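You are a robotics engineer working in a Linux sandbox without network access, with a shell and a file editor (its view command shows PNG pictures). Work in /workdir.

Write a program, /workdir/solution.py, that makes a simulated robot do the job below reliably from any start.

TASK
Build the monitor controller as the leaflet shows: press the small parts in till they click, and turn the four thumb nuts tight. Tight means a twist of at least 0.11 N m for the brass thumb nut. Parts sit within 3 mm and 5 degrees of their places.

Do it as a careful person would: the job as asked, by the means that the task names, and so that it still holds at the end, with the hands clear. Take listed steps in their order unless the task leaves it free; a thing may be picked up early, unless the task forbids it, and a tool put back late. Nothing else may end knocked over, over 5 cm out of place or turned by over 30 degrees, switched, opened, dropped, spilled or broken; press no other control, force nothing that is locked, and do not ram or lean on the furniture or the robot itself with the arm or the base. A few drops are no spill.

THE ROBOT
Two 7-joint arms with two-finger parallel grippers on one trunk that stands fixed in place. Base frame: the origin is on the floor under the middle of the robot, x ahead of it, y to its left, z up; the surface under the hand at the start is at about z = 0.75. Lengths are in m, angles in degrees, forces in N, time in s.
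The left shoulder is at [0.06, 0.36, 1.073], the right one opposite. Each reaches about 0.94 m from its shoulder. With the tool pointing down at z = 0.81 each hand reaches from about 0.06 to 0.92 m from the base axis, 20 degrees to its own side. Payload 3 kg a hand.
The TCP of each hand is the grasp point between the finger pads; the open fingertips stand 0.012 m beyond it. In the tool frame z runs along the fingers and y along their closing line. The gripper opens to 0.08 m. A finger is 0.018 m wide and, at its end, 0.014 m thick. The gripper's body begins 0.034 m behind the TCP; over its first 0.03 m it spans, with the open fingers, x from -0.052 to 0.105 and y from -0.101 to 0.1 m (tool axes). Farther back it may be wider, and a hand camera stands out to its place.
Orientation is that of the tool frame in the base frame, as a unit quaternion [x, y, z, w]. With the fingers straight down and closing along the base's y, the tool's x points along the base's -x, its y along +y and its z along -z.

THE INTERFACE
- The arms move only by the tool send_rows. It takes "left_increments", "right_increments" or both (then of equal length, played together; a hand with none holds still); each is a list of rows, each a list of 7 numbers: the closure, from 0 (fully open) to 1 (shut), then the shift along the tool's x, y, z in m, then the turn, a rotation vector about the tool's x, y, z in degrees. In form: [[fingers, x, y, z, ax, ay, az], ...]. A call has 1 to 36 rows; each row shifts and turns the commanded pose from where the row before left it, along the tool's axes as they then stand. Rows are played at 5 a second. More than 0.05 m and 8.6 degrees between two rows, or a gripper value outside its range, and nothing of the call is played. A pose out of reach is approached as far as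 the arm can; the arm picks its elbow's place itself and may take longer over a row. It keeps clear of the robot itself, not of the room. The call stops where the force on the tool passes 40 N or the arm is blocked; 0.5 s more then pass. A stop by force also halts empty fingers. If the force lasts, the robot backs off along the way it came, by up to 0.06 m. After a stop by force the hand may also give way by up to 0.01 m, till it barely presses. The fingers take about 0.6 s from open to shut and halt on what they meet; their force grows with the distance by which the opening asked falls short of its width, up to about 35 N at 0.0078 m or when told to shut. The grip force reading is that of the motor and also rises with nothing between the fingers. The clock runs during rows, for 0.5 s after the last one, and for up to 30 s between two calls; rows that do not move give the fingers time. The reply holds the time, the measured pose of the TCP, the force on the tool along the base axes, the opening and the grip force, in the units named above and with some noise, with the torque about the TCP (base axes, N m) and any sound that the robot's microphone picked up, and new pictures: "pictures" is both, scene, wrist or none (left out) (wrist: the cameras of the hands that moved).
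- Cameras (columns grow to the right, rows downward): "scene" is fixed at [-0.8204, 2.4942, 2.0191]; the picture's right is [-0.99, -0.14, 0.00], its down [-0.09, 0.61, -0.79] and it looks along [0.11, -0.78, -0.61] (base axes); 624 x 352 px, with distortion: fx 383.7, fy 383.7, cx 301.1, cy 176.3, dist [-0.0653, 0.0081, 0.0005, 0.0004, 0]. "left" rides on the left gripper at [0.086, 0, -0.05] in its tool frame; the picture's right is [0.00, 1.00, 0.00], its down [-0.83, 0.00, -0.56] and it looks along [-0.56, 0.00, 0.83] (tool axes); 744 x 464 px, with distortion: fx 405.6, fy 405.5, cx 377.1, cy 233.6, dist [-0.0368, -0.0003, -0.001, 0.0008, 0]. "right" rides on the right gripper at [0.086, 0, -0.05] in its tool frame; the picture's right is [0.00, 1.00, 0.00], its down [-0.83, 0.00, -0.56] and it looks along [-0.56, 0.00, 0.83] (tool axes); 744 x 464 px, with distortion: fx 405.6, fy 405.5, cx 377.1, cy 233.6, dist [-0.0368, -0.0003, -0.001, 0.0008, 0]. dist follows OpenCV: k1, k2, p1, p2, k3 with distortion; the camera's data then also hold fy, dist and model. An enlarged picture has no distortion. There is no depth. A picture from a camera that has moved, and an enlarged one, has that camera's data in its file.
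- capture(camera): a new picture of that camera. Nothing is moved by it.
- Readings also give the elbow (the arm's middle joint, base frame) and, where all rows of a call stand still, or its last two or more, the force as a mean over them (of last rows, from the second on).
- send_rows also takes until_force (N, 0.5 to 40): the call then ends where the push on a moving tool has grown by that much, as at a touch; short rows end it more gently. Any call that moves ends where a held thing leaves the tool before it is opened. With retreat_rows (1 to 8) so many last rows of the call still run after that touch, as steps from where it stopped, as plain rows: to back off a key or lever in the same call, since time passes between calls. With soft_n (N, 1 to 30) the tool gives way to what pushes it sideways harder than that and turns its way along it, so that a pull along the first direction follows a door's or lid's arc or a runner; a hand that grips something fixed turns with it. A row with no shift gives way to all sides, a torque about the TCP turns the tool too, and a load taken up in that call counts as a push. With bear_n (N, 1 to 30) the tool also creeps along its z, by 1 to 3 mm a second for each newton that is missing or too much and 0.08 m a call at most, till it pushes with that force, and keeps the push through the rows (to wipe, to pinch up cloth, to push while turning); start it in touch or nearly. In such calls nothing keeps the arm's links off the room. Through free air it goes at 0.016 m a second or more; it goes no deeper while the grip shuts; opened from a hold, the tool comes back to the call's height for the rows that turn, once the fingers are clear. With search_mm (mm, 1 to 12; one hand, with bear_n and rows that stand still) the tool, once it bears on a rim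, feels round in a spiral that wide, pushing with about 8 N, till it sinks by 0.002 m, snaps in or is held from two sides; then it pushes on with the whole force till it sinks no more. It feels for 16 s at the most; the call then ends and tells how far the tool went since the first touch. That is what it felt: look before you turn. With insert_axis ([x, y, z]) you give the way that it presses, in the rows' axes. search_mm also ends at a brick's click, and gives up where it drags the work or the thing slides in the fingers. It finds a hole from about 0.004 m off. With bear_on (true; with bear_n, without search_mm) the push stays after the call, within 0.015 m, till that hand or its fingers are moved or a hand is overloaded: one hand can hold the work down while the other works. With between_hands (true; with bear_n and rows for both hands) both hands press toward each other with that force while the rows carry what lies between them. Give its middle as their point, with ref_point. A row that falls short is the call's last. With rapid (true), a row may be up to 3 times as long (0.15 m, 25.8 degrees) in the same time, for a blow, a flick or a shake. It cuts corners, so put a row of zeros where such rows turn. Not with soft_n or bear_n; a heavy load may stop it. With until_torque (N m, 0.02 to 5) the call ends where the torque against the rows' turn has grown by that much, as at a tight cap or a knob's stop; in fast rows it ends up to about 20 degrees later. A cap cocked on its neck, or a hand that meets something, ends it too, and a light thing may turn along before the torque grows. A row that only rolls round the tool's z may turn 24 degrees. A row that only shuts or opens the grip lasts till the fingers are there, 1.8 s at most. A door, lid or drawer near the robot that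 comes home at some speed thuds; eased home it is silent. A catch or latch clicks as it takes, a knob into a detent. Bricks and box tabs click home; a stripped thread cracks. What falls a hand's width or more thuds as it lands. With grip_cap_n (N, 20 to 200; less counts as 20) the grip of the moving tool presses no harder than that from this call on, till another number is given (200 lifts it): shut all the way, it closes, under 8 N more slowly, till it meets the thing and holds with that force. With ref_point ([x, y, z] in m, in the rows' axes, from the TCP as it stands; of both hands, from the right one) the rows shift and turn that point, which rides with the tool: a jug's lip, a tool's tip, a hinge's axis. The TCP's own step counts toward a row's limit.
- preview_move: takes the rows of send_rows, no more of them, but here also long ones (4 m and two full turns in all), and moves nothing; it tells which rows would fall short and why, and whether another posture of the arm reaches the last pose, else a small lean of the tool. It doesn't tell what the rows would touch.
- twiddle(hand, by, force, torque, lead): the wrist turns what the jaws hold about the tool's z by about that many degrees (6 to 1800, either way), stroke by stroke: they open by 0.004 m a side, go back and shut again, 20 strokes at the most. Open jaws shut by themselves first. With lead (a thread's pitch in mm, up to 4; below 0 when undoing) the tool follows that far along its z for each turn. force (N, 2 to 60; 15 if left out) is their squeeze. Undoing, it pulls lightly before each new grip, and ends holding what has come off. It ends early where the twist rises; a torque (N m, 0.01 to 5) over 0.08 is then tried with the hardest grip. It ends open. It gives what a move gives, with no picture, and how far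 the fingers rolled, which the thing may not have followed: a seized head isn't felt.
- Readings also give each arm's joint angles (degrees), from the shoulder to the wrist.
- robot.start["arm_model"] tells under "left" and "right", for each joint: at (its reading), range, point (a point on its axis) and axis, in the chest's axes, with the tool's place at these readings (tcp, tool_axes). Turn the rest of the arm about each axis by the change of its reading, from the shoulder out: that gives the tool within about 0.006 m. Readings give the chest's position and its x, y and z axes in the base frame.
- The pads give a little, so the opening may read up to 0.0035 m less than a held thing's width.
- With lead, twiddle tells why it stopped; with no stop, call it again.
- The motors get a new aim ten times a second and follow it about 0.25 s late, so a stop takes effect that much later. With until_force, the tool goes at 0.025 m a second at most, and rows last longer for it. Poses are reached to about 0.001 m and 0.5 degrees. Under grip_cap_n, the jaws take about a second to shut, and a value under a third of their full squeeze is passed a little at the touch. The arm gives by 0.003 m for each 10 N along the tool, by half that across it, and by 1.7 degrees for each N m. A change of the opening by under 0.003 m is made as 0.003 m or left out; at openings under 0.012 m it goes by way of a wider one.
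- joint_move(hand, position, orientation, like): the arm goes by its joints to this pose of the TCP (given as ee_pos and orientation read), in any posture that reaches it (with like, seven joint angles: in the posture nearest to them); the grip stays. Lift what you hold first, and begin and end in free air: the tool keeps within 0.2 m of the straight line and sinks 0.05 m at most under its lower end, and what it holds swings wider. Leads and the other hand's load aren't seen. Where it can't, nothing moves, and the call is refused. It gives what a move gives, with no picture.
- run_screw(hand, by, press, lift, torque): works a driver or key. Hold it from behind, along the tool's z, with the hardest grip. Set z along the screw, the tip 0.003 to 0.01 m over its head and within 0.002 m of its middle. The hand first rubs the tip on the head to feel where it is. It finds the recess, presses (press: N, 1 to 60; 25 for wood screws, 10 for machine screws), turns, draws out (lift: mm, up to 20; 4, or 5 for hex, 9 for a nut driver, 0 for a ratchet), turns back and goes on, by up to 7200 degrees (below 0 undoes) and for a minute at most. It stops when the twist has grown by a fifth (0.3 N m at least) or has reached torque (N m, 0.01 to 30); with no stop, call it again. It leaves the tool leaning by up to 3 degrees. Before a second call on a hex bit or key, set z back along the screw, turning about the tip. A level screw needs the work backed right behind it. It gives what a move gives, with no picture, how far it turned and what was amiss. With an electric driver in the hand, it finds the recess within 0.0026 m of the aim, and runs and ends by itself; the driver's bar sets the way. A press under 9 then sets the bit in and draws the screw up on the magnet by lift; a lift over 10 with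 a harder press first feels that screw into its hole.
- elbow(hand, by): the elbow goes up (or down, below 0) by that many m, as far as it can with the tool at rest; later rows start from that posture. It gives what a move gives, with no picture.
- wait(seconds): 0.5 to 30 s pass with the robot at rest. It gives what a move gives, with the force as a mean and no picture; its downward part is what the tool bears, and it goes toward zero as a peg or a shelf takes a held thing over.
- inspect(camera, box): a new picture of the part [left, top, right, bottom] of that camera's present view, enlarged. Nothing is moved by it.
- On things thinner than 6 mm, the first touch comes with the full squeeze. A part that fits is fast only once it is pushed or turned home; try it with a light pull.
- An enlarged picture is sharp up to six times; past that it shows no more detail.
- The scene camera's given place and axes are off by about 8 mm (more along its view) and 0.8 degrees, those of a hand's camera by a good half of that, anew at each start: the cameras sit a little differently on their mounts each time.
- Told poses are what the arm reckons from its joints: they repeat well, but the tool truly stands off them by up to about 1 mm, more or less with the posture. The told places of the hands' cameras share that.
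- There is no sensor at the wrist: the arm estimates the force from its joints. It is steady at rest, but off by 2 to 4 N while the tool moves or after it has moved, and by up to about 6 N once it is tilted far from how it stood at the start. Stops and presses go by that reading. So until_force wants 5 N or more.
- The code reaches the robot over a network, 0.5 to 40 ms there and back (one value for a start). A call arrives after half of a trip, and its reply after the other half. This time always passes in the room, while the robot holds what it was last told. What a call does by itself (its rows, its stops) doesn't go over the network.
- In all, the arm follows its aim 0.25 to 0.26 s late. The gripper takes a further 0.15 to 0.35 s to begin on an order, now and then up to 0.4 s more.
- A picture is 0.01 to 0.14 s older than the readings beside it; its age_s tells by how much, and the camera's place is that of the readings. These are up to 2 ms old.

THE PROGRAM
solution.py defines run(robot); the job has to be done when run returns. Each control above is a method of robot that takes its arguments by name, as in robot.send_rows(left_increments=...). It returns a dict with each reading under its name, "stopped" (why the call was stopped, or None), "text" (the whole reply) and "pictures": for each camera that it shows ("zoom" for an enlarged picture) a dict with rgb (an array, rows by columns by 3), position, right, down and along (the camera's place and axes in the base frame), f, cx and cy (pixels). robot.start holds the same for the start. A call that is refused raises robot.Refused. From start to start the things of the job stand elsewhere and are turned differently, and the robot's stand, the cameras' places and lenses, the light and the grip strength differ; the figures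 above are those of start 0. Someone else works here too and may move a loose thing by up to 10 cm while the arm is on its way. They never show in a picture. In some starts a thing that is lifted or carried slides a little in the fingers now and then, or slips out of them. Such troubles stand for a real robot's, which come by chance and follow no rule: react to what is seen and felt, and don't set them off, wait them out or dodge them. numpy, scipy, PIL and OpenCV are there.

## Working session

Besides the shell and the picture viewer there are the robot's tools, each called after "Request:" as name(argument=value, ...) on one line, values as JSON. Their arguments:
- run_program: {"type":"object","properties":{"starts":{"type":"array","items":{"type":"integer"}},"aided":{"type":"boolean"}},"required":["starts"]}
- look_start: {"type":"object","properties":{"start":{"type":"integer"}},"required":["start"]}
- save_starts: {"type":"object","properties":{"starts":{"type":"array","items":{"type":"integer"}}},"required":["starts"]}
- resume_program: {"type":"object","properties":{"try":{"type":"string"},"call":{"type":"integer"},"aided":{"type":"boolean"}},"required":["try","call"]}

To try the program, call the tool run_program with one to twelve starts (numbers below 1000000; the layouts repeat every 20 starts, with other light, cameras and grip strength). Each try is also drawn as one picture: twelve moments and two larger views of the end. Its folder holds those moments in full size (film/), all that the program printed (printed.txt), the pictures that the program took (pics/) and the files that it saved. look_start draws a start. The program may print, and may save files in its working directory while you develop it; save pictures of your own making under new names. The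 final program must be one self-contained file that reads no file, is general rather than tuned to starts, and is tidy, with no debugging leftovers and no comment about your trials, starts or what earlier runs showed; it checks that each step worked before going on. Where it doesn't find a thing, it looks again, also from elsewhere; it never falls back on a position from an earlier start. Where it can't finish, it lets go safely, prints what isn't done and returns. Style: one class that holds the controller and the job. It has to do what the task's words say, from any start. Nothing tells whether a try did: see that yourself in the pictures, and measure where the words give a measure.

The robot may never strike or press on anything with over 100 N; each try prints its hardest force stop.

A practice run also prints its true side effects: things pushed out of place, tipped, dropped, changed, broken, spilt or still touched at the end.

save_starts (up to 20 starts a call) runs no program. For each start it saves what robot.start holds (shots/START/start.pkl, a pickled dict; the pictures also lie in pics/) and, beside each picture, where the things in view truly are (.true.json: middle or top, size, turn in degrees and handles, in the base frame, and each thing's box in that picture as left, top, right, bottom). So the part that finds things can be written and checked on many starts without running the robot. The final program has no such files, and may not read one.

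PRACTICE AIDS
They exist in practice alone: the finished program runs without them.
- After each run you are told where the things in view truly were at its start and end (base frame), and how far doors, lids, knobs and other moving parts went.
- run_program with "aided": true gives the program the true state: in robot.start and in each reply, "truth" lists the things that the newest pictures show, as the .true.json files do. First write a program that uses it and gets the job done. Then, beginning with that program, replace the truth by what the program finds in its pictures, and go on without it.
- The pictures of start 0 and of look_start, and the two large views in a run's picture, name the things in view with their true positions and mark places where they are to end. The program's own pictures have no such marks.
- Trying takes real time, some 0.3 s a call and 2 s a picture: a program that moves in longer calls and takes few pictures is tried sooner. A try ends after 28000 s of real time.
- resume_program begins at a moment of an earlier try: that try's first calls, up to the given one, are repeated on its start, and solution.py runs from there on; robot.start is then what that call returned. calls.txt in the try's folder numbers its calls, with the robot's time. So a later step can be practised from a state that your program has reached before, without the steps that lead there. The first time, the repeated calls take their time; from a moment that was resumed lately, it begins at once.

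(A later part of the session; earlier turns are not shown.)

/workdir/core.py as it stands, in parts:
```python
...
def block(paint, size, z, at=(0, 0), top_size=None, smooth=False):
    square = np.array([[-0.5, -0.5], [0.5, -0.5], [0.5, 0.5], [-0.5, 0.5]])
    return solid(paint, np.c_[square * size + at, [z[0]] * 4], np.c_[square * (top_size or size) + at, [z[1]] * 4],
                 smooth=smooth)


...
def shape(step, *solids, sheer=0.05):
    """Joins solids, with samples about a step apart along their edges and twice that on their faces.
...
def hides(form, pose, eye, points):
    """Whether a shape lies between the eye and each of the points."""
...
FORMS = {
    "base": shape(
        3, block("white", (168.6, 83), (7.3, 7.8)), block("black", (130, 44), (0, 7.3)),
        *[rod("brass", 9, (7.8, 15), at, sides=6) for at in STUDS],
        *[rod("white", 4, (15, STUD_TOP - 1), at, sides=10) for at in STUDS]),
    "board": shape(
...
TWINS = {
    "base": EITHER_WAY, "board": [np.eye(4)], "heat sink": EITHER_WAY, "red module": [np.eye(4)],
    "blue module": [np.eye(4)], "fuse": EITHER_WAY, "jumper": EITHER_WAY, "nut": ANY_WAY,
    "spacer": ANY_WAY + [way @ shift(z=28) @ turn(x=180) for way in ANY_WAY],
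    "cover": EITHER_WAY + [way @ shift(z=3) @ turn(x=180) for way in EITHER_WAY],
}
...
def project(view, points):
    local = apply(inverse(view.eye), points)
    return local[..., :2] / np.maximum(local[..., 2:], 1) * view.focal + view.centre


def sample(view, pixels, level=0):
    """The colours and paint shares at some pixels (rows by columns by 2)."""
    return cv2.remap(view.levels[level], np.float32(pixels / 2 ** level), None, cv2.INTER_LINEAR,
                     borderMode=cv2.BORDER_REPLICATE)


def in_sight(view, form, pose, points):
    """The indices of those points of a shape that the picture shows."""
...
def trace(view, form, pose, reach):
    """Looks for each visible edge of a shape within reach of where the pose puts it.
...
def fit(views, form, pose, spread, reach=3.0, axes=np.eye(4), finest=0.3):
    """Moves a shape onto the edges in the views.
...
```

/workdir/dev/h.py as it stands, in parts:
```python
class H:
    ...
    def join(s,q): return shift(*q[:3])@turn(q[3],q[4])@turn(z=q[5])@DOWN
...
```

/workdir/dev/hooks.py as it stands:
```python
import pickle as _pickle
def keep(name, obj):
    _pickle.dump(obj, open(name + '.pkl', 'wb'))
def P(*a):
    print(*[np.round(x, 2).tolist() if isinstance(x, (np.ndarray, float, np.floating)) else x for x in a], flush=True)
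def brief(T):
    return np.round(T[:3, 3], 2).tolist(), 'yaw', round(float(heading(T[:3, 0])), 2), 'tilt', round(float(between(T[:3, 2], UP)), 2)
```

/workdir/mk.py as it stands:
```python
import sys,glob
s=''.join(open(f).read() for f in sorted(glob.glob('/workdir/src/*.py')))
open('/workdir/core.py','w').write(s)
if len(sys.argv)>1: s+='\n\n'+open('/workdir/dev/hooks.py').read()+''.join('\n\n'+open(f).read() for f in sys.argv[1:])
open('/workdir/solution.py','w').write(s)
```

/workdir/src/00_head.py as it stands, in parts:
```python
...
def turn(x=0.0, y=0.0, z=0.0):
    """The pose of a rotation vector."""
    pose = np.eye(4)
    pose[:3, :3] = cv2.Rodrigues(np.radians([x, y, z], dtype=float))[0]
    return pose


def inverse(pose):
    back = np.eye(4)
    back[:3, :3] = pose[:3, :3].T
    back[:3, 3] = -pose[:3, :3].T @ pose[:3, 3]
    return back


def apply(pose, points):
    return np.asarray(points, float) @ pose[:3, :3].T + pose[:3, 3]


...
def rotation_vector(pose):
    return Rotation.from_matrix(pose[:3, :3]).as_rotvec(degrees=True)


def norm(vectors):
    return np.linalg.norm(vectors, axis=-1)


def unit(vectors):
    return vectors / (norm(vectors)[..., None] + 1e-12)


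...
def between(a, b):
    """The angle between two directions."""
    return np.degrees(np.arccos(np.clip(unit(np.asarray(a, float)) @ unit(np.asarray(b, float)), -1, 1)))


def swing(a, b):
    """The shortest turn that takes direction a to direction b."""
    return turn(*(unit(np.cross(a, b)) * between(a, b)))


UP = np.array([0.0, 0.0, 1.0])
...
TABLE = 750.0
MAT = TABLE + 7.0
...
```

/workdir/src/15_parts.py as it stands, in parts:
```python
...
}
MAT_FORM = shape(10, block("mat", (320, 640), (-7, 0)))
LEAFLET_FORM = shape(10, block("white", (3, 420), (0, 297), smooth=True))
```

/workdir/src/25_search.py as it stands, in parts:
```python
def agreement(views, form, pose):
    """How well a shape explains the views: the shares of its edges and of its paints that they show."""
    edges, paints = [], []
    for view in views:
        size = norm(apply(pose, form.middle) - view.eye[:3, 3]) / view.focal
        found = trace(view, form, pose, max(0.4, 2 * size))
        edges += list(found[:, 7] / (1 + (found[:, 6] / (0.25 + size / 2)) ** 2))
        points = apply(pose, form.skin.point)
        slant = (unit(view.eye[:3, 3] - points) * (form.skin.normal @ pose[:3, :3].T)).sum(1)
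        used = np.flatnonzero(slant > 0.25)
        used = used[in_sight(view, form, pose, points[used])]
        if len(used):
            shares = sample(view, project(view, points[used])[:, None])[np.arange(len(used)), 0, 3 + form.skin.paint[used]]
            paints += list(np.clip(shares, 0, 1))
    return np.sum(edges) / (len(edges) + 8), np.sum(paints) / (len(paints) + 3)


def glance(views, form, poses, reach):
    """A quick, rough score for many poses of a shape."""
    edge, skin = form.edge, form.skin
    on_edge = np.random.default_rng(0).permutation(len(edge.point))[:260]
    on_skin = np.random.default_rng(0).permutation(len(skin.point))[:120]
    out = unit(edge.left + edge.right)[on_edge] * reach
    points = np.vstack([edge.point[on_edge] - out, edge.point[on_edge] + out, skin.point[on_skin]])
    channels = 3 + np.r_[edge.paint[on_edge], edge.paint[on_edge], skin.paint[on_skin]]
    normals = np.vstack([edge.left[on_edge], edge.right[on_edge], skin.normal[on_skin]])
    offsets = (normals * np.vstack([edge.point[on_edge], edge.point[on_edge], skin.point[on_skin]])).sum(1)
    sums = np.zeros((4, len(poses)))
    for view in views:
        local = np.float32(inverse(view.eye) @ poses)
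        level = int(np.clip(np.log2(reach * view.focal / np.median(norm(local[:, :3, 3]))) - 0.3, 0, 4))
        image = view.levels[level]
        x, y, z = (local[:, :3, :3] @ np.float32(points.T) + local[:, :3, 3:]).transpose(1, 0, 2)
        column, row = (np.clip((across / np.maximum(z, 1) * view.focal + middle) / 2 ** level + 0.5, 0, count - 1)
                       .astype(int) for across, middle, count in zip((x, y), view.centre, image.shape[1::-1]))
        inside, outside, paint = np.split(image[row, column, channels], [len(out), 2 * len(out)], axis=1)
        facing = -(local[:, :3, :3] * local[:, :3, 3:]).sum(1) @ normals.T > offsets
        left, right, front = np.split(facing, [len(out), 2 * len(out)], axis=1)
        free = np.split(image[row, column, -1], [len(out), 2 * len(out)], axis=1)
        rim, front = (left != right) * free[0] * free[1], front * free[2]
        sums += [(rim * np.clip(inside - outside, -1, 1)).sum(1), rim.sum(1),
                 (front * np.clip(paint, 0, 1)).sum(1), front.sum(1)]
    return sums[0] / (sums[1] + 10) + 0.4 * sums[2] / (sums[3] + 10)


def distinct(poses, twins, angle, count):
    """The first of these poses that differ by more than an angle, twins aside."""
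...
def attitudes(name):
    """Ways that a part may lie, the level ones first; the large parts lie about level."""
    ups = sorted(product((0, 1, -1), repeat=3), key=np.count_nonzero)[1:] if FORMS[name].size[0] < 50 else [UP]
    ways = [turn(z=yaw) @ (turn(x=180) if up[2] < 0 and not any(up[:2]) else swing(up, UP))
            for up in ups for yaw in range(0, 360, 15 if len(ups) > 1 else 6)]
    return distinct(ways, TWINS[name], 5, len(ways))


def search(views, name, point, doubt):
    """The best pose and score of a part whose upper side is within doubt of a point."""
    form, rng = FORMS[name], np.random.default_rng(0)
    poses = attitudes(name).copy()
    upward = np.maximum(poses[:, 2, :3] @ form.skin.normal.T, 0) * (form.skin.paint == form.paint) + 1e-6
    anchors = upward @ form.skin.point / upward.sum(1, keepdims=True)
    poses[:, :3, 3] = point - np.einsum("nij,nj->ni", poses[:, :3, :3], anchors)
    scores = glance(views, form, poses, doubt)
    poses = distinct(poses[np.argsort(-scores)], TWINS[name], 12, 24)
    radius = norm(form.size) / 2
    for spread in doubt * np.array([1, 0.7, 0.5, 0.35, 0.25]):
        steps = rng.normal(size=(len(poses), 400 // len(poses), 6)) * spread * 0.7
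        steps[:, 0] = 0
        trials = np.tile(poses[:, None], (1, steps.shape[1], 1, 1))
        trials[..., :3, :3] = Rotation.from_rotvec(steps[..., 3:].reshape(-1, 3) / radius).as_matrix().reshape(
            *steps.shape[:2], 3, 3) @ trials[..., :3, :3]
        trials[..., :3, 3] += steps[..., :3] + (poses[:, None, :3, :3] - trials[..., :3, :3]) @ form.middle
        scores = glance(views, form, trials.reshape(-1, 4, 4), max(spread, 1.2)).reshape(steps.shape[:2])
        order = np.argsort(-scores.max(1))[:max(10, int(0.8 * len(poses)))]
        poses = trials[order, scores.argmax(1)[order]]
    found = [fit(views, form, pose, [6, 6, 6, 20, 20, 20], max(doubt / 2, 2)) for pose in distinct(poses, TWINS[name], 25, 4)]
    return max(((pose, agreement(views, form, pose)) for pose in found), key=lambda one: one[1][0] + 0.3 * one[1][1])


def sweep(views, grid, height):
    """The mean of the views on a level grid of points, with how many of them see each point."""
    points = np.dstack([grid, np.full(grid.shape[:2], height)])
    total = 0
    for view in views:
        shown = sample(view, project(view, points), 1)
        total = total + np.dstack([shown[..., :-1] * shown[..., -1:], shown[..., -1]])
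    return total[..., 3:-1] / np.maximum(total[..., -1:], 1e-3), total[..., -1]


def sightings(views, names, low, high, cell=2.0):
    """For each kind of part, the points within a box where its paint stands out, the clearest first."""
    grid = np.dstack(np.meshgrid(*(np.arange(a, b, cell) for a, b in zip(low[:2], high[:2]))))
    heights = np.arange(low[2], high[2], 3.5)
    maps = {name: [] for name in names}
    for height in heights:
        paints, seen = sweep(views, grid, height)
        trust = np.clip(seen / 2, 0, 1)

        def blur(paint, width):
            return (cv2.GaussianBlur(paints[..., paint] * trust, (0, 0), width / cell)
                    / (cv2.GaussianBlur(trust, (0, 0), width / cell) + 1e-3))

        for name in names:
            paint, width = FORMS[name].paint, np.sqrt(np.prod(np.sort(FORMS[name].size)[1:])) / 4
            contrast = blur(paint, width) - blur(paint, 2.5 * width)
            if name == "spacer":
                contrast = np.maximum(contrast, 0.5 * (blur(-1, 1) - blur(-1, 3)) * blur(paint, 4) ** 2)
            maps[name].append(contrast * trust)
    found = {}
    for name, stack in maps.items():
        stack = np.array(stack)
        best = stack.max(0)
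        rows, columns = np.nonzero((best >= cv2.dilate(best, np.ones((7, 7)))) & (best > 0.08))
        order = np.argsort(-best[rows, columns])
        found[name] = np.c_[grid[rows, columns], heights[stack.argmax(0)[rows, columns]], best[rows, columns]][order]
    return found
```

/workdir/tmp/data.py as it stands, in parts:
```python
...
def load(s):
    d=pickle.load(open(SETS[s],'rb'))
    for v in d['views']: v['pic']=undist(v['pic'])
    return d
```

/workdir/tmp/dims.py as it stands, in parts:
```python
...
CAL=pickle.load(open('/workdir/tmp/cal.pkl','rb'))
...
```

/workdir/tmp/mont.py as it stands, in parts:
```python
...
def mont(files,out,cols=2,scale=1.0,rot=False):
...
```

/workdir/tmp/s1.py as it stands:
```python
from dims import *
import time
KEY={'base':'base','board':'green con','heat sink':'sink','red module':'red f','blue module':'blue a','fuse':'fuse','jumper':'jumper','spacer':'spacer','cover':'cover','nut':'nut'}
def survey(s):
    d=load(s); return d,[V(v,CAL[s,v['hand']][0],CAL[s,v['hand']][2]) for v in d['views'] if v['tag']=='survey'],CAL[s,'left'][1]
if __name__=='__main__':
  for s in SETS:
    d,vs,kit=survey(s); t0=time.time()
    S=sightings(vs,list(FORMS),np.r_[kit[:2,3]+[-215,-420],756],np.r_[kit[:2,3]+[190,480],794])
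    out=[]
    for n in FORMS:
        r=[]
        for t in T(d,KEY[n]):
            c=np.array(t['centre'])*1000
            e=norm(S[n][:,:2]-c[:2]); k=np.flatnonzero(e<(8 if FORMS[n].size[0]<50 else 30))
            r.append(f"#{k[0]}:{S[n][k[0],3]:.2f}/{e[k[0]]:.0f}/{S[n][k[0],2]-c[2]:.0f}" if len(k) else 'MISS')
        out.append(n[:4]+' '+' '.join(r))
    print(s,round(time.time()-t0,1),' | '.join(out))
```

View /workdir/tmp/m.png

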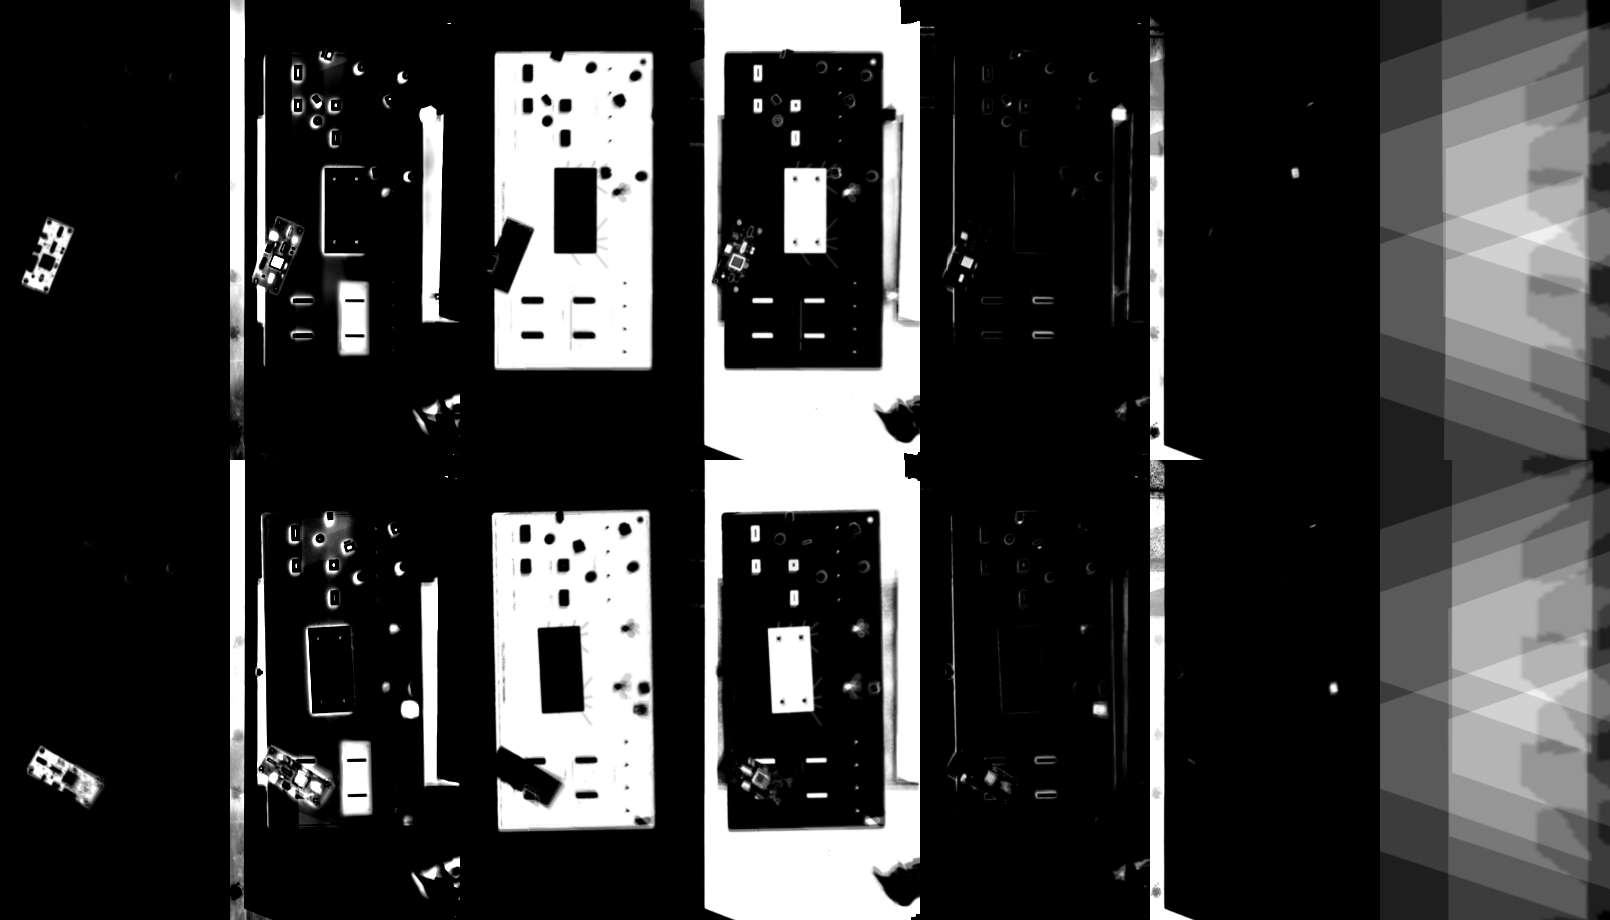

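```bash
cd /workdir && python3 - <<'E'
s=open('src/25_search.py').read()
a=s.index('def search('); b=s.index('def sweep(')
s=s[:a]+'''def search(views, name, point, doubt):
    """The best pose and its agreement for a part whose upper side is within doubt of a point."""
    form, rng = FORMS[name], np.random.default_rng(0)
    poses = np.tile(attitudes(name), (2000 // len(attitudes(name)), 1, 1))
    upward = np.maximum(poses[:, 2, :3] @ form.skin.normal.T, 0) * (form.skin.paint == form.paint) + 1e-6
    anchors = upward @ form.skin.point / upward.sum(1, keepdims=True)
    strays = rng.uniform(-1, 1, (len(poses), 3)) * [doubt, doubt, min(doubt, 6)]
    strays[:len(attitudes(name))] = 0
    poses[:, :3, 3] = point + strays - np.einsum("nij,nj->ni", poses[:, :3, :3], anchors)
    start = max(doubt / 4, 2)
    poses = distinct(poses[np.argsort(-glance(views, form, poses, 1.3 * start))], TWINS[name], 10, 20)
    for spread in np.geomspace(start, 0.6, 6):
        steps = rng.normal(size=(len(poses), 240 // len(poses), 6)) * spread * 0.6
        steps[:, 0] = 0
        turns = Rotation.from_rotvec(steps[..., 3:].reshape(-1, 3) * 2 / norm(form.size)).as_matrix()
        trials = np.tile(poses[:, None], (1, steps.shape[1], 1, 1))
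        trials[..., :3, :3] = turns.reshape(*steps.shape[:2], 3, 3) @ trials[..., :3, :3]
        trials[..., :3, 3] += steps[..., :3] + (poses[:, None, :3, :3] - trials[..., :3, :3]) @ form.middle
        scores = glance(views, form, trials.reshape(-1, 4, 4), max(spread, 1.2)).reshape(steps.shape[:2])
        order = np.argsort(-scores.max(1))[:max(8, int(0.8 * len(poses)))]
        poses = trials[order, scores.argmax(1)[order]]
    found = [fit(views, form, pose, [6, 6, 6, 20, 20, 20], start) for pose in distinct(poses, TWINS[name], 25, 3)]
    return max(((pose, agreement(views, form, pose)) for pose in found), key=lambda one: one[1][0] + 0.3 * one[1][1])


def best_views(views, point, count=4):
    """The nearest of the views that show a point."""
    shown = [view for view in views if sample(view, project(view, [[point]]), 3)[0, 0, -1] > 0.8]
    return sorted(shown, key=lambda view: norm(view.eye[:3, 3] - point) / view.focal)[:count]


'''+s[b:]
s=s.replace("contrast = blur(paint, width) - blur(paint, 2.5 * width)","contrast = blur(paint, width) - blur(paint, 2.5 * width)")
s=s.replace("trust = np.clip(seen / 2, 0, 1)\n","trust = np.clip(seen / 2, 0, 1)\n        paints = np.dstack([np.clip(paints, 0, 1), paints[..., -1]])\n")
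open('src/25_search.py','w').write(s)
E
python3 mk.py; cat > tmp/s3.py <<'E'
from s1 import *
from multiprocessing import Pool
cv2.setNumThreads(1)
def job(s):
    d,vs,kit=survey(s); t0=time.time(); out=[]
    S=sightings(vs,list(FORMS),np.r_[kit[:2,3]+[-200,-420],756],np.r_[kit[:2,3]+[186,480],794])
    for n,F in FORMS.items():
        big=F.size[0]>50
        for k,p in enumerate(S[n][:{'spacer':30,'nut':7}.get(n,3)]):
            p=p[:3].copy()
            if big: p[2]=MAT+7
            v=best_views(vs,p)
            if not v: continue
            t1=time.time(); P,a=search(v,n,p,45 if big else 4); m=apply(P,F.middle)
            ts=[(norm(m-np.array(t['centre'])*1000),t) for t in T(d,KEY[n])]; e,t=min(ts,key=lambda x:x[0])
            tilt=between(P[:3,2],UP); tilt=min(tilt,180-tilt) if n in('spacer','cover') else tilt
            out.append((s,n,k,e,a[0],a[1],tilt-t['tilt'],time.time()-t1,len(v),m-kit[:3,3],tuple(t['centre'])))
    return out
if __name__=='__main__':
    R=sum(Pool(2).map(job,list(SETS)),[]); pickle.dump(R,open('R.pkl','wb'))
    for n in FORMS:
        r=[x for x in R if x[1]==n]; best={}
        for x in r:
            if x[3]<12 and ((x[0],x[10]) not in best or x[4]>best[x[0],x[10]][4]): best[x[0],x[10]]=x
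        print('==',n,len(best),'t',round(np.mean([x[7] for x in r]),2))
        print(' true',' '.join(f"{x[0]}:{x[4]:.2f}/{x[5]:.2f}"+(f"(e{x[3]:.0f},t{x[6]:.0f})" if x[3]>2.5 or abs(x[6])>6 else '') for x in sorted(best.values(),key=lambda x:x[4]) if x[3]>2.5 or abs(x[6])>6 or x[4]<=np.sort([y[4] for y in best.values()])[min(4,len(best)-1)]))
        print(' false',' '.join(f"{x[0]}:{x[4]:.2f}/{x[5]:.2f}{np.round(x[9]).astype(int).tolist()}" for x in sorted([x for x in r if x[3]>=12],key=lambda x:-x[4])[:5]))
E
cd tmp && time OMP_NUM_THREADS=1 OPENBLAS_NUM_THREADS=1 python3 s3.py
```

```text
== base 10 t 0.4
 true 30:0.44/0.98 38:0.45/0.99 26:0.46/0.98 22:0.48/0.98 28:0.50/0.98
 false 20:0.24/0.89[202, -160, 19] 22:0.21/0.89[201, -162, 20] 23:0.20/0.40[-155, -201, 32] 23:0.20/0.91[195, -164, 33] 21:0.20/0.45[-159, -197, 29]
== board 10 t 0.54
 true 30:0.45/0.76 24:0.47/0.76 36:0.47/0.83 38:0.48/0.82 22:0.48/0.76
 false 
== heat sink 10 t 0.24
 true 24:0.15/0.89(e1,t68) 36:0.24/0.86(e5,t57) 38:0.25/0.65(e4,t86) 23:0.26/0.85(e1,t94) 22:0.27/0.80(e2,t92) 28:0.28/0.74(e5,t140) 21:0.34/0.84(e6,t124) 20:0.35/0.95(e2,t175) 26:0.35/0.78(e1,t93) 30:0.43/0.96(e4,t130)
 false 20:0.41/0.43[-112, 191, 12] 24:0.39/0.55[-137, 104, 7] 21:0.37/0.43[-108, 150, 10] 22:0.36/0.52[-145, 177, 2] 23:0.35/0.69[-119, 244, 9]
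== red module 10 t 0.18
 true 30:0.47/0.53 21:0.47/0.62 24:0.55/0.67 20:0.57/0.75 36:0.58/0.60
 false 21:0.31/0.05[-99, -273, 11] 22:0.29/0.16[-94, -275, 9] 20:0.25/0.12[-97, -275, 8] 21:0.23/0.12[-96, -211, 10] 30:0.22/0.11[-101, -276, 15]
== blue module 10 t 0.2
 true 36:0.34/0.47 23:0.42/0.78 30:0.47/0.79 21:0.48/0.80 38:0.49/0.81
 false 38:0.22/0.78[-88, 246, 14] 21:0.22/0.54[93, -250, 22] 23:0.22/0.81[-136, 222, 7] 30:0.20/0.74[-143, 247, 11] 26:0.18/0.81[-105, 240, 10]
== fuse 10 t 0.13
 true 23:0.34/0.81(e5,t49) 38:0.36/0.77 36:0.36/0.70 26:0.40/0.74 21:0.41/0.70(e1,t7)
 false 28:0.41/0.87[-173, 474, 28] 30:0.39/0.87[-169, 476, 27] 23:0.38/0.81[-198, 4, -7] 23:0.36/0.81[-198, 32, -7] 22:0.36/0.87[-169, 477, 24]
== jumper 10 t 0.18
 true 36:0.31/0.76 30:0.36/0.70(e0,t-7) 22:0.38/0.88(e8,t-52) 28:0.48/0.78 23:0.49/0.74
 false 30:0.32/0.78[147, -34, 7] 24:0.29/0.85[122, -271, 7] 24:0.27/0.84[133, -68, 9] 30:0.25/0.77[63, -272, 6] 28:0.25/0.80[124, -202, 8]
== spacer 38 t 0.2
 true 24:0.19/0.70(e4,t49) 24:0.22/0.98 38:0.23/0.72(e7,t40) 21:0.24/0.61(e5,t32) 36:0.25/0.97(e2,t10) 21:0.28/0.98(e2,t8) 28:0.45/0.85(e3,t0) 20:0.48/0.82(e3,t1) 22:0.50/0.85(e4,t2)
 false 20:0.46/0.89[-19, -145, 5] 21:0.45/0.87[-19, -145, 5] 20:0.45/0.88[-19, -145, 6] 30:0.44/0.90[-20, -145, 4] 23:0.44/0.90[-16, -146, 5]
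== cover 8 t 0.29
 true 24:0.12/0.85(e10,t7) 21:0.15/0.87(e10,t7) 38:0.17/0.86 30:0.18/0.85 22:0.21/0.87
 false 23:0.50/0.98[182, 157, -6] 23:0.43/0.97[177, 146, 0] 36:0.41/0.98[181, 140, -6] 21:0.41/0.98[180, -105, 2] 30:0.40/0.84[176, 154, 1]
== nut 39 t 0.18
 true 36:0.29/0.82(e3,t-32) 38:0.35/0.90(e2,t10) 21:0.38/0.94 26:0.45/0.94(e1,t22) 28:0.47/0.88(e1,t22) 22:0.47/0.94(e2,t18) 30:0.49/0.85(e2,t19) 28:0.50/0.82(e0,t10) 38:0.52/0.82(e1,t11) 21:0.54/0.86(e2,t19) 26:0.54/0.83(e0,t7) 22:0.55/0.69(e1,t11) 20:0.56/0.89(e1,t11) 22:0.59/0.88(e1,t8) 23:0.61/0.90(e0,t7) 36:0.61/0.87(e1,t8) 30:0.62/0.86(e1,t7) 36:0.62/0.87(e1,t8)
 false 36:0.38/0.31[-182, 268, -5] 38:0.36/0.41[-170, 199, -3] 23:0.36/0.30[-177, 237, 0] 24:0.34/0.74[-57, -222, 5] 21:0.32/0.80[123, -172, 5]
real	1m25.781s
user	2m17.818s
sys	0m5.066s
```

```bash
cd /workdir && python3 - <<'E'
s=open('src/25_search.py').read()
a=s.index('def agreement('); b=s.index('def glance(')
s=s[:a]+'''def agreement(views, form, pose):
    """How well a shape explains the views, from 0 to 1: by its outline, its inner edges and its paints."""
    sums = np.zeros((2, 3))
    for view in views:
        eye = view.eye[:3, 3]
        size = norm(apply(pose, form.middle) - eye) / view.focal
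        found = trace(view, form, pose, max(0.4, 2 * size))
        met = found[:, 7] / (1 + (found[:, 6] / (0.3 + size / 2)) ** 2)
        inner = hides(form, pose, eye, 2 * (found[:, :3] + 2 * found[:, 3:6]) - eye)
        points = apply(pose, form.skin.point)
        used = np.flatnonzero((unit(eye - points) * (form.skin.normal @ pose[:3, :3].T)).sum(1) > 0.25)
        used = used[in_sight(view, form, pose, points[used])]
        paints = sample(view, project(view, points)[:, None])[used, 0, 3 + form.skin.paint[used]]
        sums += np.transpose([(share.sum(), len(share)) for share in (met[~inner], met[inner], np.clip(paints, 0, 1))])
    return sums[0] / (sums[1] + 4)


'''+s[b:]
a=s.index('@cache'); b=s.index('def best_views(')
s=s[:a]+'''@cache
def attitudes(name, level):
    """Ways that a part may lie, on one of its sides or anyhow. Large parts lie about level."""
    large = FORMS[name].size[0] > 50
    ups = [UP] if large else [up for up in product((0, 1, -1), repeat=3) if 0 < norm(up) <= (1 if level else 2)]
    ways = [turn(z=yaw) @ (turn(x=180) if tuple(up) == (0, 0, -1) else swing(up, UP))
            for up in ups for yaw in range(0, 360, 6 if large else 15)]
    return distinct(ways, TWINS[name], 5, len(ways))


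def climb(views, form, poses, start, freedom):
    """Improves rough poses by trial, within the freedom of three shifts and three turns; the best come first."""
    rng = np.random.default_rng(0)
    for spread in np.geomspace(start, 0.6, 6):
        steps = rng.normal(size=(len(poses), 12, 6)) * spread * 0.6 * freedom
        steps[:, 0] = 0
        turns = Rotation.from_rotvec(steps[..., 3:].reshape(-1, 3) * 2 / norm(form.size)).as_matrix()
        trials = np.tile(poses[:, None], (1, 12, 1, 1))
        trials[..., :3, :3] = turns.reshape(-1, 12, 3, 3) @ trials[..., :3, :3]
        trials[..., :3, 3] += steps[..., :3] + (poses[:, None, :3, :3] - trials[..., :3, :3]) @ form.middle
        scores = glance(views, form, trials.reshape(-1, 4, 4), max(spread, 1.2)).reshape(-1, 12)
        poses = trials[np.arange(len(poses)), scores.argmax(1)][np.argsort(-scores.max(1))]
    return poses


def search(views, name, point, doubt, ground):
    """Poses of a part whose upper side is within doubt of a point: level on the ground, and free."""
    form, rough = FORMS[name], HEAT_SINK_HULL if name == "heat sink" else FORMS[name]
    start, found = max(doubt / 4, 2), []
    for level in (True, False):
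        ways = attitudes(name, level)
        poses = np.tile(ways, (max(int(12 * doubt * (1 if level else 3)) // len(ways), 1) + 1, 1, 1))
        upward = np.maximum(poses[:, 2, :3] @ rough.skin.normal.T, 0) * (rough.skin.paint == rough.paint) + 1e-6
        anchors = upward @ rough.skin.point / upward.sum(1, keepdims=True)
        strays = np.random.default_rng(0).uniform(-1, 1, (len(poses), 3)) * [doubt, doubt, min(doubt, 6)]
        strays[:len(ways)] = 0
        poses[:, :3, 3] = point + strays - np.einsum("nij,nj->ni", poses[:, :3, :3], anchors)
        if level:
            poses[:, 2, 3] = ground - (poses[:, 2, :3] @ form.corners.T).min(1)
        poses = distinct(poses[np.argsort(-glance(views, rough, poses, 1.3 * start))], TWINS[name], 10, 20)
        poses = climb(views, rough, poses, start, [1, 1, 0, 0, 0, 1] if level else 1)
        spread = [6, 6, 0.2, 0.7, 0.7, 20] if level else [6, 6, 6, 20, 20, 20]
        for pose in distinct(poses, TWINS[name], 25, 4):
            pose = fit(views, form, fit(views, rough, pose, spread, start), spread, 0.7)
            found.append((agreement(views, form, pose), level, pose))
    return found


'''+s[b:]
open('src/25_search.py','w').write(s)
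s=open('src/15_parts.py').read()
s=s.replace('MAT_FORM =','HEAT_SINK_HULL = shape(1.5, block("black", (21.8, 21.8), (0, 16.7), smooth=True))\nMAT_FORM =')
open('src/15_parts.py','w').write(s)
E
python3 mk.py; cat > tmp/s3.py <<'E'
from s1 import *
from multiprocessing import Pool
cv2.setNumThreads(1)
def ground(kit,p): return MAT if (abs(apply(inverse(kit),p)[:2])<[160,320]).all() else TABLE
def job(s):
    d,vs,kit=survey(s); out=[]
    S=sightings(vs,list(FORMS),np.r_[kit[:2,3]+[-195,-420],756],np.r_[kit[:2,3]+[186,450],794])
    for n,F in FORMS.items():
        big=F.size[0]>50
        for k,p in enumerate(S[n][:{'spacer':30,'nut':7,'cover':5}.get(n,3)]):
            p=p[:3].copy()
            if big: p[2]=MAT+7
            v=best_views(vs,p)
            if not v: continue
            t1=time.time(); f=search(v,n,p,45 if big else 4,ground(kit,p)+(8 if n=='cover' else 0))
            out.append(dict(s=s,n=n,k=k,f=f,dt=time.time()-t1,kit=kit,truth=T(d,KEY[n]),p=p))
    return out
def zjob(s):
    d=load(s); kit=CAL[s,'left'][1]; out=[]; rng=np.random.default_rng(s)
    for n,F in FORMS.items():
        big=F.size[0]>50
        for t in T(d,KEY[n]):
            c=np.array(t['centre'])*1000
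            v=[V(v,CAL[s,v['hand']][0],CAL[s,v['hand']][2]) for v in d['views'] if v['tag']==t['name'] and norm(v['target']-c)<9][:2]
            p=np.r_[c[:2],t['foot_top_z'][1]*1000-2 if not big else MAT+8]+rng.normal(size=3)*1.5
            if not v: continue
            t1=time.time(); f=search(v,n,p,15 if big else 4,ground(kit,p)+(8 if n=='cover' else 0))
            out.append(dict(s=s,n=n,k=0,f=f,dt=time.time()-t1,kit=kit,truth=[t],p=p))
    return out
if __name__=='__main__':
    with Pool(2) as pl:
        if 's' in sys.argv[1]: pickle.dump(sum(pl.map(job,list(SETS)),[]),open('R.pkl','wb'))
        if 'z' in sys.argv[1]: pickle.dump(sum(pl.map(zjob,list(SETS)),[]),open('Z.pkl','wb'))
E
cat > tmp/s4.py <<'E'
from s1 import *
def total(n,a,level,P):
    usual=P[2,2]>.9 if n in('base','board','heat sink','nut') else abs(P[2,2])>.9 if n in('spacer','cover') else -P[2,1]>.9 if 'module' in n else abs(P[2,1])>.9
    return a@[.55,.2,.25]+.03*level+.03*usual
def err(n,P,ts):
    m=apply(P,FORMS[n].middle); e,t=min([(norm(m-np.array(t['centre'])*1000),t) for t in ts],key=lambda x:x[0])
    Q=turn(z=t['yaw'])@turn(x=t['tilt'])@turn(z=180)
    tilt=between(P[:3,2],UP); tilt=min(tilt,180-tilt) if n in('spacer','cover') else tilt
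    a=abs(tilt-t['tilt'])
    if n not in('nut','spacer') and (t['tilt']<3 or 84<t['tilt']<98): a=min(norm(rotation_vector(inverse(Q)@P@w)) for w in TWINS[n]+([turn(z=180)] if n=='board' else []))
    return e,a,t
for fn in sys.argv[1:]:
  R=pickle.load(open(fn,'rb'))
  for n in FORMS:
    best={}; false=[]
    for r in R:
        if r['n']!=n: continue
        a,l,P=max(r['f'],key=lambda x:total(n,*x)); e,ang,t=err(n,P,r['truth']); sc=total(n,a,l,P); key=r['s'],tuple(t['centre'])
        x=(sc,r['s'],a,l,e,ang,apply(P,FORMS[n].middle)-r['kit'][:3,3])
        if e<14:
            if key not in best or sc>best[key][0]: best[key]=x
        else: false.append(x)
    b=sorted(best.values(),key=lambda x:x[0]); f=lambda x:f"{x[1]}:{x[0]:.2f}({'/'.join(str(int(100*y)) for y in x[2])}{'L' if x[3] else ''})"
    print('==',n,len(b),'t',round(np.mean([r['dt'] for r in R if r['n']==n]),2),'median',round(b[len(b)//2][0],2))
    print(' true',' '.join(f(x)+(f"[e{x[4]:.0f},a{x[5]:.0f}]" if x[4]>2.5 or x[5]>7 else '') for i,x in enumerate(b) if i<3 or x[4]>2.5 or x[5]>7))
    if false: print(' false',' '.join(f(x)+str(np.round(x[6]).astype(int).tolist()) for x in sorted(false,key=lambda x:-x[0])[:4]))
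E
cd tmp && export OMP_NUM_THREADS=1 OPENBLAS_NUM_THREADS=1; time python3 s3.py sz && python3 s4.py R.pkl Z.pkl
```

```text
== base 10 t 1.01 median 0.71
 true 30:0.69(60/28/97L) 26:0.70(60/30/98L) 22:0.70(60/32/97L)
 false 22:0.48(40/2/88)[193, -162, 32] 20:0.47(39/4/87)[191, -159, 35] 23:0.46(35/3/91)[200, -165, 26] 20:0.45(30/4/83L)[200, 75, 20]
== board 10 t 1.68 median 0.63
 true 30:0.56(45/46/75) 24:0.61(47/48/75L) 20:0.61(52/50/76)
== heat sink 10 t 0.41 median 0.46
 true 38:0.34(28/13/65)[e4,a141] 28:0.43(23/23/88L)[e3,a91] 36:0.44(32/15/79L)[e2,a65] 22:0.44(32/22/74L)[e2,a90] 21:0.44(39/12/80)[e5,a148] 23:0.46(30/25/85L)[e2,a90] 26:0.50(40/28/75L)[e2,a90] 24:0.54(50/12/93)[e2,a117]
 false 23:0.45(43/16/59L)[-120, 244, 12] 26:0.41(39/17/51L)[-82, 226, 11] 28:0.40(38/20/57)[-74, 179, 9] 24:0.38(38/13/59)[-135, 106, -1]
== red module 10 t 0.35 median 0.66
 true 30:0.52(45/41/52L) 21:0.61(53/63/62L)[e0,a180] 24:0.62(57/41/61L) 36:0.62(58/60/59L)[e0,a180] 20:0.66(62/49/74L)[e1,a180] 38:0.66(62/51/74L)[e1,a180] 28:0.68(61/62/73L)[e0,a180] 23:0.69(65/58/72L)[e0,a180]
 false 20:0.32(35/33/21)[-96, -274, 5] 21:0.23(25/40/3)[-101, -273, 16] 22:0.22(28/27/4)[-98, -274, 12] 38:0.22(20/19/25)[86, -262, 30]
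== blue module 10 t 0.38 median 0.63
 true 36:0.46(35/44/45L) 30:0.59(44/47/75L) 21:0.60(45/49/74L)
 false 36:0.44(33/12/80L)[-162, 235, 4] 24:0.43(27/10/92L)[-162, 103, 5] 26:0.41(27/4/86L)[-107, 237, 11] 23:0.36(22/3/81L)[-136, 220, 11]
== fuse 10 t 0.35 median 0.54
 true 36:0.48(42/24/69) 38:0.50(40/32/74) 23:0.52(45/24/79)[e4,a49] 30:0.58(52/47/65)[e1,a8]
 false 22:0.27(29/19/26)[-165, 239, -1] 20:0.25(17/26/26)[-137, 111, 33] 20:0.22(19/30/9L)[-178, 194, 3] 23:0.19(22/18/10)[-54, -241, 1]
== jumper 10 t 0.31 median 0.61
 true 30:0.52(40/40/65L) 23:0.57(50/39/73) 26:0.59(55/43/77)[e2,a114]
 false 30:0.48(42/12/89)[147, -36, 8] 30:0.43(31/26/69)[62, -268, 8] 24:0.40(30/11/82)[133, -68, 10] 36:0.39(31/20/71)[72, -261, 10]
== spacer 40 t 0.26 median 0.7
 true 24:0.47(9/55/97L) 24:0.48(11/55/97L) 38:0.50(12/61/98L)
 false 30:0.57(45/50/88)[-20, -145, 4] 26:0.57(44/45/93)[-19, -146, 5] 20:0.57(40/48/86L)[-20, -145, 6] 23:0.57(45/52/85)[-16, -146, 5]
== cover 10 t 0.63 median 0.39
 true 24:0.35(14/0/82L) 38:0.35(14/0/85L) 36:0.37(17/0/86L)
 false 21:0.58(55/0/99)[175, -103, 8] 21:0.50(42/0/96)[185, 154, -8] 23:0.50(42/0/94)[177, 152, 1] 21:0.49(38/0/98)[179, -98, 3]
== nut 40 t 0.29 median 0.72
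 true 36:0.51(30/39/81L)[e3,a90] 38:0.51(34/37/87L) 21:0.57(39/45/93L)
 false 38:0.45(33/21/76L)[-31, -306, 11] 36:0.44(30/27/76L)[98, -290, 10] 28:0.44(30/26/75L)[-13, -269, 10] 21:0.43(33/28/76)[123, -172, 4]
== base 10 t 0.65 median 0.72
 true 36:0.63(46/34/98L) 38:0.69(60/38/98) 20:0.69(54/41/98L)
== board 10 t 1.06 median 0.65
 true 38:0.51(40/35/75)[e3,a1] 36:0.62(51/52/80) 30:0.62(52/50/79)
== heat sink 10 t 0.46 median 0.57
 true 36:0.42(24/16/88L)[e3,a65] 38:0.47(25/35/79L) 26:0.51(34/40/73L) 28:0.54(47/27/78L)[e1,a180]
== red module 10 t 0.41 median 0.77
 true 36:0.71(59/51/89L) 30:0.72(63/55/79L) 23:0.73(63/51/89L)
== blue module 10 t 0.44 median 0.69
 true 30:0.55(38/48/84) 38:0.64(42/56/92L) 21:0.67(47/61/89L)
== fuse 10 t 0.42 median 0.72
 true 38:0.48(25/29/85L) 24:0.61(51/34/79L) 23:0.61(58/23/95)
== jumper 10 t 0.34 median 0.72
 true 26:0.62(54/49/88)[e0,a115] 23:0.66(55/52/87) 36:0.69(59/50/92) 21:0.69(54/47/94L)[e1,a7]
== spacer 40 t 0.28 median 0.75
 true 24:0.35(23/1/87)[e9,a27] 24:0.48(11/58/96L) 38:0.49(15/66/95)
== cover 10 t 0.37 median 0.4
 true 24:0.30(17/0/70) 38:0.37(24/0/84) 36:0.38(22/0/78L)
== nut 40 t 0.3 median 0.72
 true 38:0.53(33/44/89L) 36:0.60(54/29/84L) 30:0.66(50/61/90)
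real	3m17.893s
user	5m23.635s
sys	0m2.701s
```

```bash
cd /workdir/tmp && cat > s5.py <<'E'
import sys; sys.argv=sys.argv[:1]
from s4 import *
Z=pickle.load(open('Z.pkl','rb'))
ims=[]
def views(r):
    d=load(r['s']); t=r['truth'][0]; c=np.array(t['centre'])*1000; s=r['s']
    return [V(v,CAL[s,v['hand']][0],CAL[s,v['hand']][2]) for v in d['views'] if v['tag']==t['name'] and norm(v['target']-c)<9][:2]
def draw2(view,F,P):
    im=np.clip(view.rgb[...,::-1]*1.3,0,255).astype(np.uint8).copy(); f=trace(view,F,P,max(.4,2*norm(P[:3,3]-view.eye[:3,3])/view.focal))
    for p,s in zip(project(view,f[:,:3]),f[:,7]): cv2.circle(im,tuple(np.round(p*16).astype(int)),20,(0,int(255*s),int(255*(1-s))),-1,cv2.LINE_AA,4)
    return cv2.rotate(im,cv2.ROTATE_180)
for r in Z:
    a,l,P=max(r['f'],key=lambda x:total(r['n'],*x))
    if (r['n'],r['s']) in (('heat sink',36),('heat sink',28),('heat sink',38),('cover',38),('cover',24)) or (r['n'],r['s'])==('spacer',24) and total(r['n'],a,l,P)<.4:
        print(r['n'],r['s'],r['truth'][0]['centre'],[(np.round(x[0],2).tolist(),x[1],[int(y) for y in err(r['n'],x[2],r['truth'])[:2]]) for x in r['f']])
        ims.append(draw2(views(r)[0],FORMS[r['n']],P))
mont(ims,'m.png',2)
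E
python3 s5.py
```

```text
spacer 24 [0.871, 0.115, 0.764] [([0.19, 0.0, 0.46], True, [7, 0]), ([0.16, 0.08, 0.49], True, [7, 89]), ([0.03, 0.15, 0.53], True, [11, 89]), ([0.04, 0.12, 0.45], True, [9, 89]), ([0.28, 0.0, 0.75], False, [4, 72]), ([0.25, 0.03, 0.78], False, [4, 51]), ([0.23, 0.02, 0.88], False, [8, 26]), ([0.09, 0.21, 0.72], False, [8, 36])]
cover 24 [0.716, 0.16, 0.767] [([0.08, 0.0, 0.72], True, [5, 0]), ([0.02, 0.0, 0.54], True, [14, 30]), ([0.03, 0.0, 0.39], True, [1, 86]), ([0.01, 0.0, 0.54], True, [1, 34]), ([0.17, 0.0, 0.7], False, [0, 0]), ([0.09, 0.0, 0.42], False, [13, 90]), ([0.02, 0.0, 0.57], False, [14, 31]), ([0.01, 0.0, 0.59], False, [7, 30])]
heat sink 28 [0.348, 0.036, 0.766] [([0.35, 0.09, 0.78], True, [1, 89]), ([0.47, 0.28, 0.79], True, [1, 179]), ([0.36, 0.17, 0.79], True, [1, 179]), ([0.26, 0.15, 0.78], True, [3, 119]), ([0.43, 0.2, 0.77], False, [2, 172]), ([0.36, 0.21, 0.82], False, [4, 82]), ([0.27, 0.14, 0.8], False, [3, 121]), ([0.3, 0.38, 0.84], False, [4, 106])]
heat sink 36 [0.53, 0.207, 0.763] [([0.24, 0.17, 0.89], True, [2, 64]), ([0.2, 0.12, 0.86], True, [2, 64]), ([0.22, 0.19, 0.87], True, [2, 64]), ([0.24, 0.1, 0.87], True, [2, 65]), ([0.23, 0.21, 0.88], False, [1, 62]), ([0.22, 0.21, 0.85], False, [0, 65]), ([0.2, 0.13, 0.86], False, [1, 63]), ([0.23, 0.1, 0.86], False, [1, 65])]
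heat sink 38 [0.728, 0.166, 0.766] [([0.27, 0.24, 0.77], True, [1, 179]), ([0.23, 0.18, 0.73], True, [1, 179]), ([0.21, 0.12, 0.72], True, [1, 89]), ([0.25, 0.36, 0.8], True, [1, 0]), ([0.36, 0.23, 0.78], False, [1, 179]), ([0.26, 0.11, 0.72], False, [4, 104]), ([0.39, 0.23, 0.82], False, [4, 91]), ([0.24, 0.09, 0.77], False, [4, 100])]
cover 38 [0.621, 0.303, 0.767] [([0.08, 0.0, 0.84], True, [5, 0]), ([0.04, 0.0, 0.66], True, [11, 30]), ([0.08, 0.0, 0.59], True, [13, 89]), ([0.02, 0.0, 0.62], True, [2, 33]), ([0.24, 0.0, 0.84], False, [2, 0]), ([0.06, 0.0, 0.68], False, [14, 31]), ([0.11, 0.0, 0.55], False, [13, 89]), ([0.04, 0.0, 0.61], False, [18, 48])]
```

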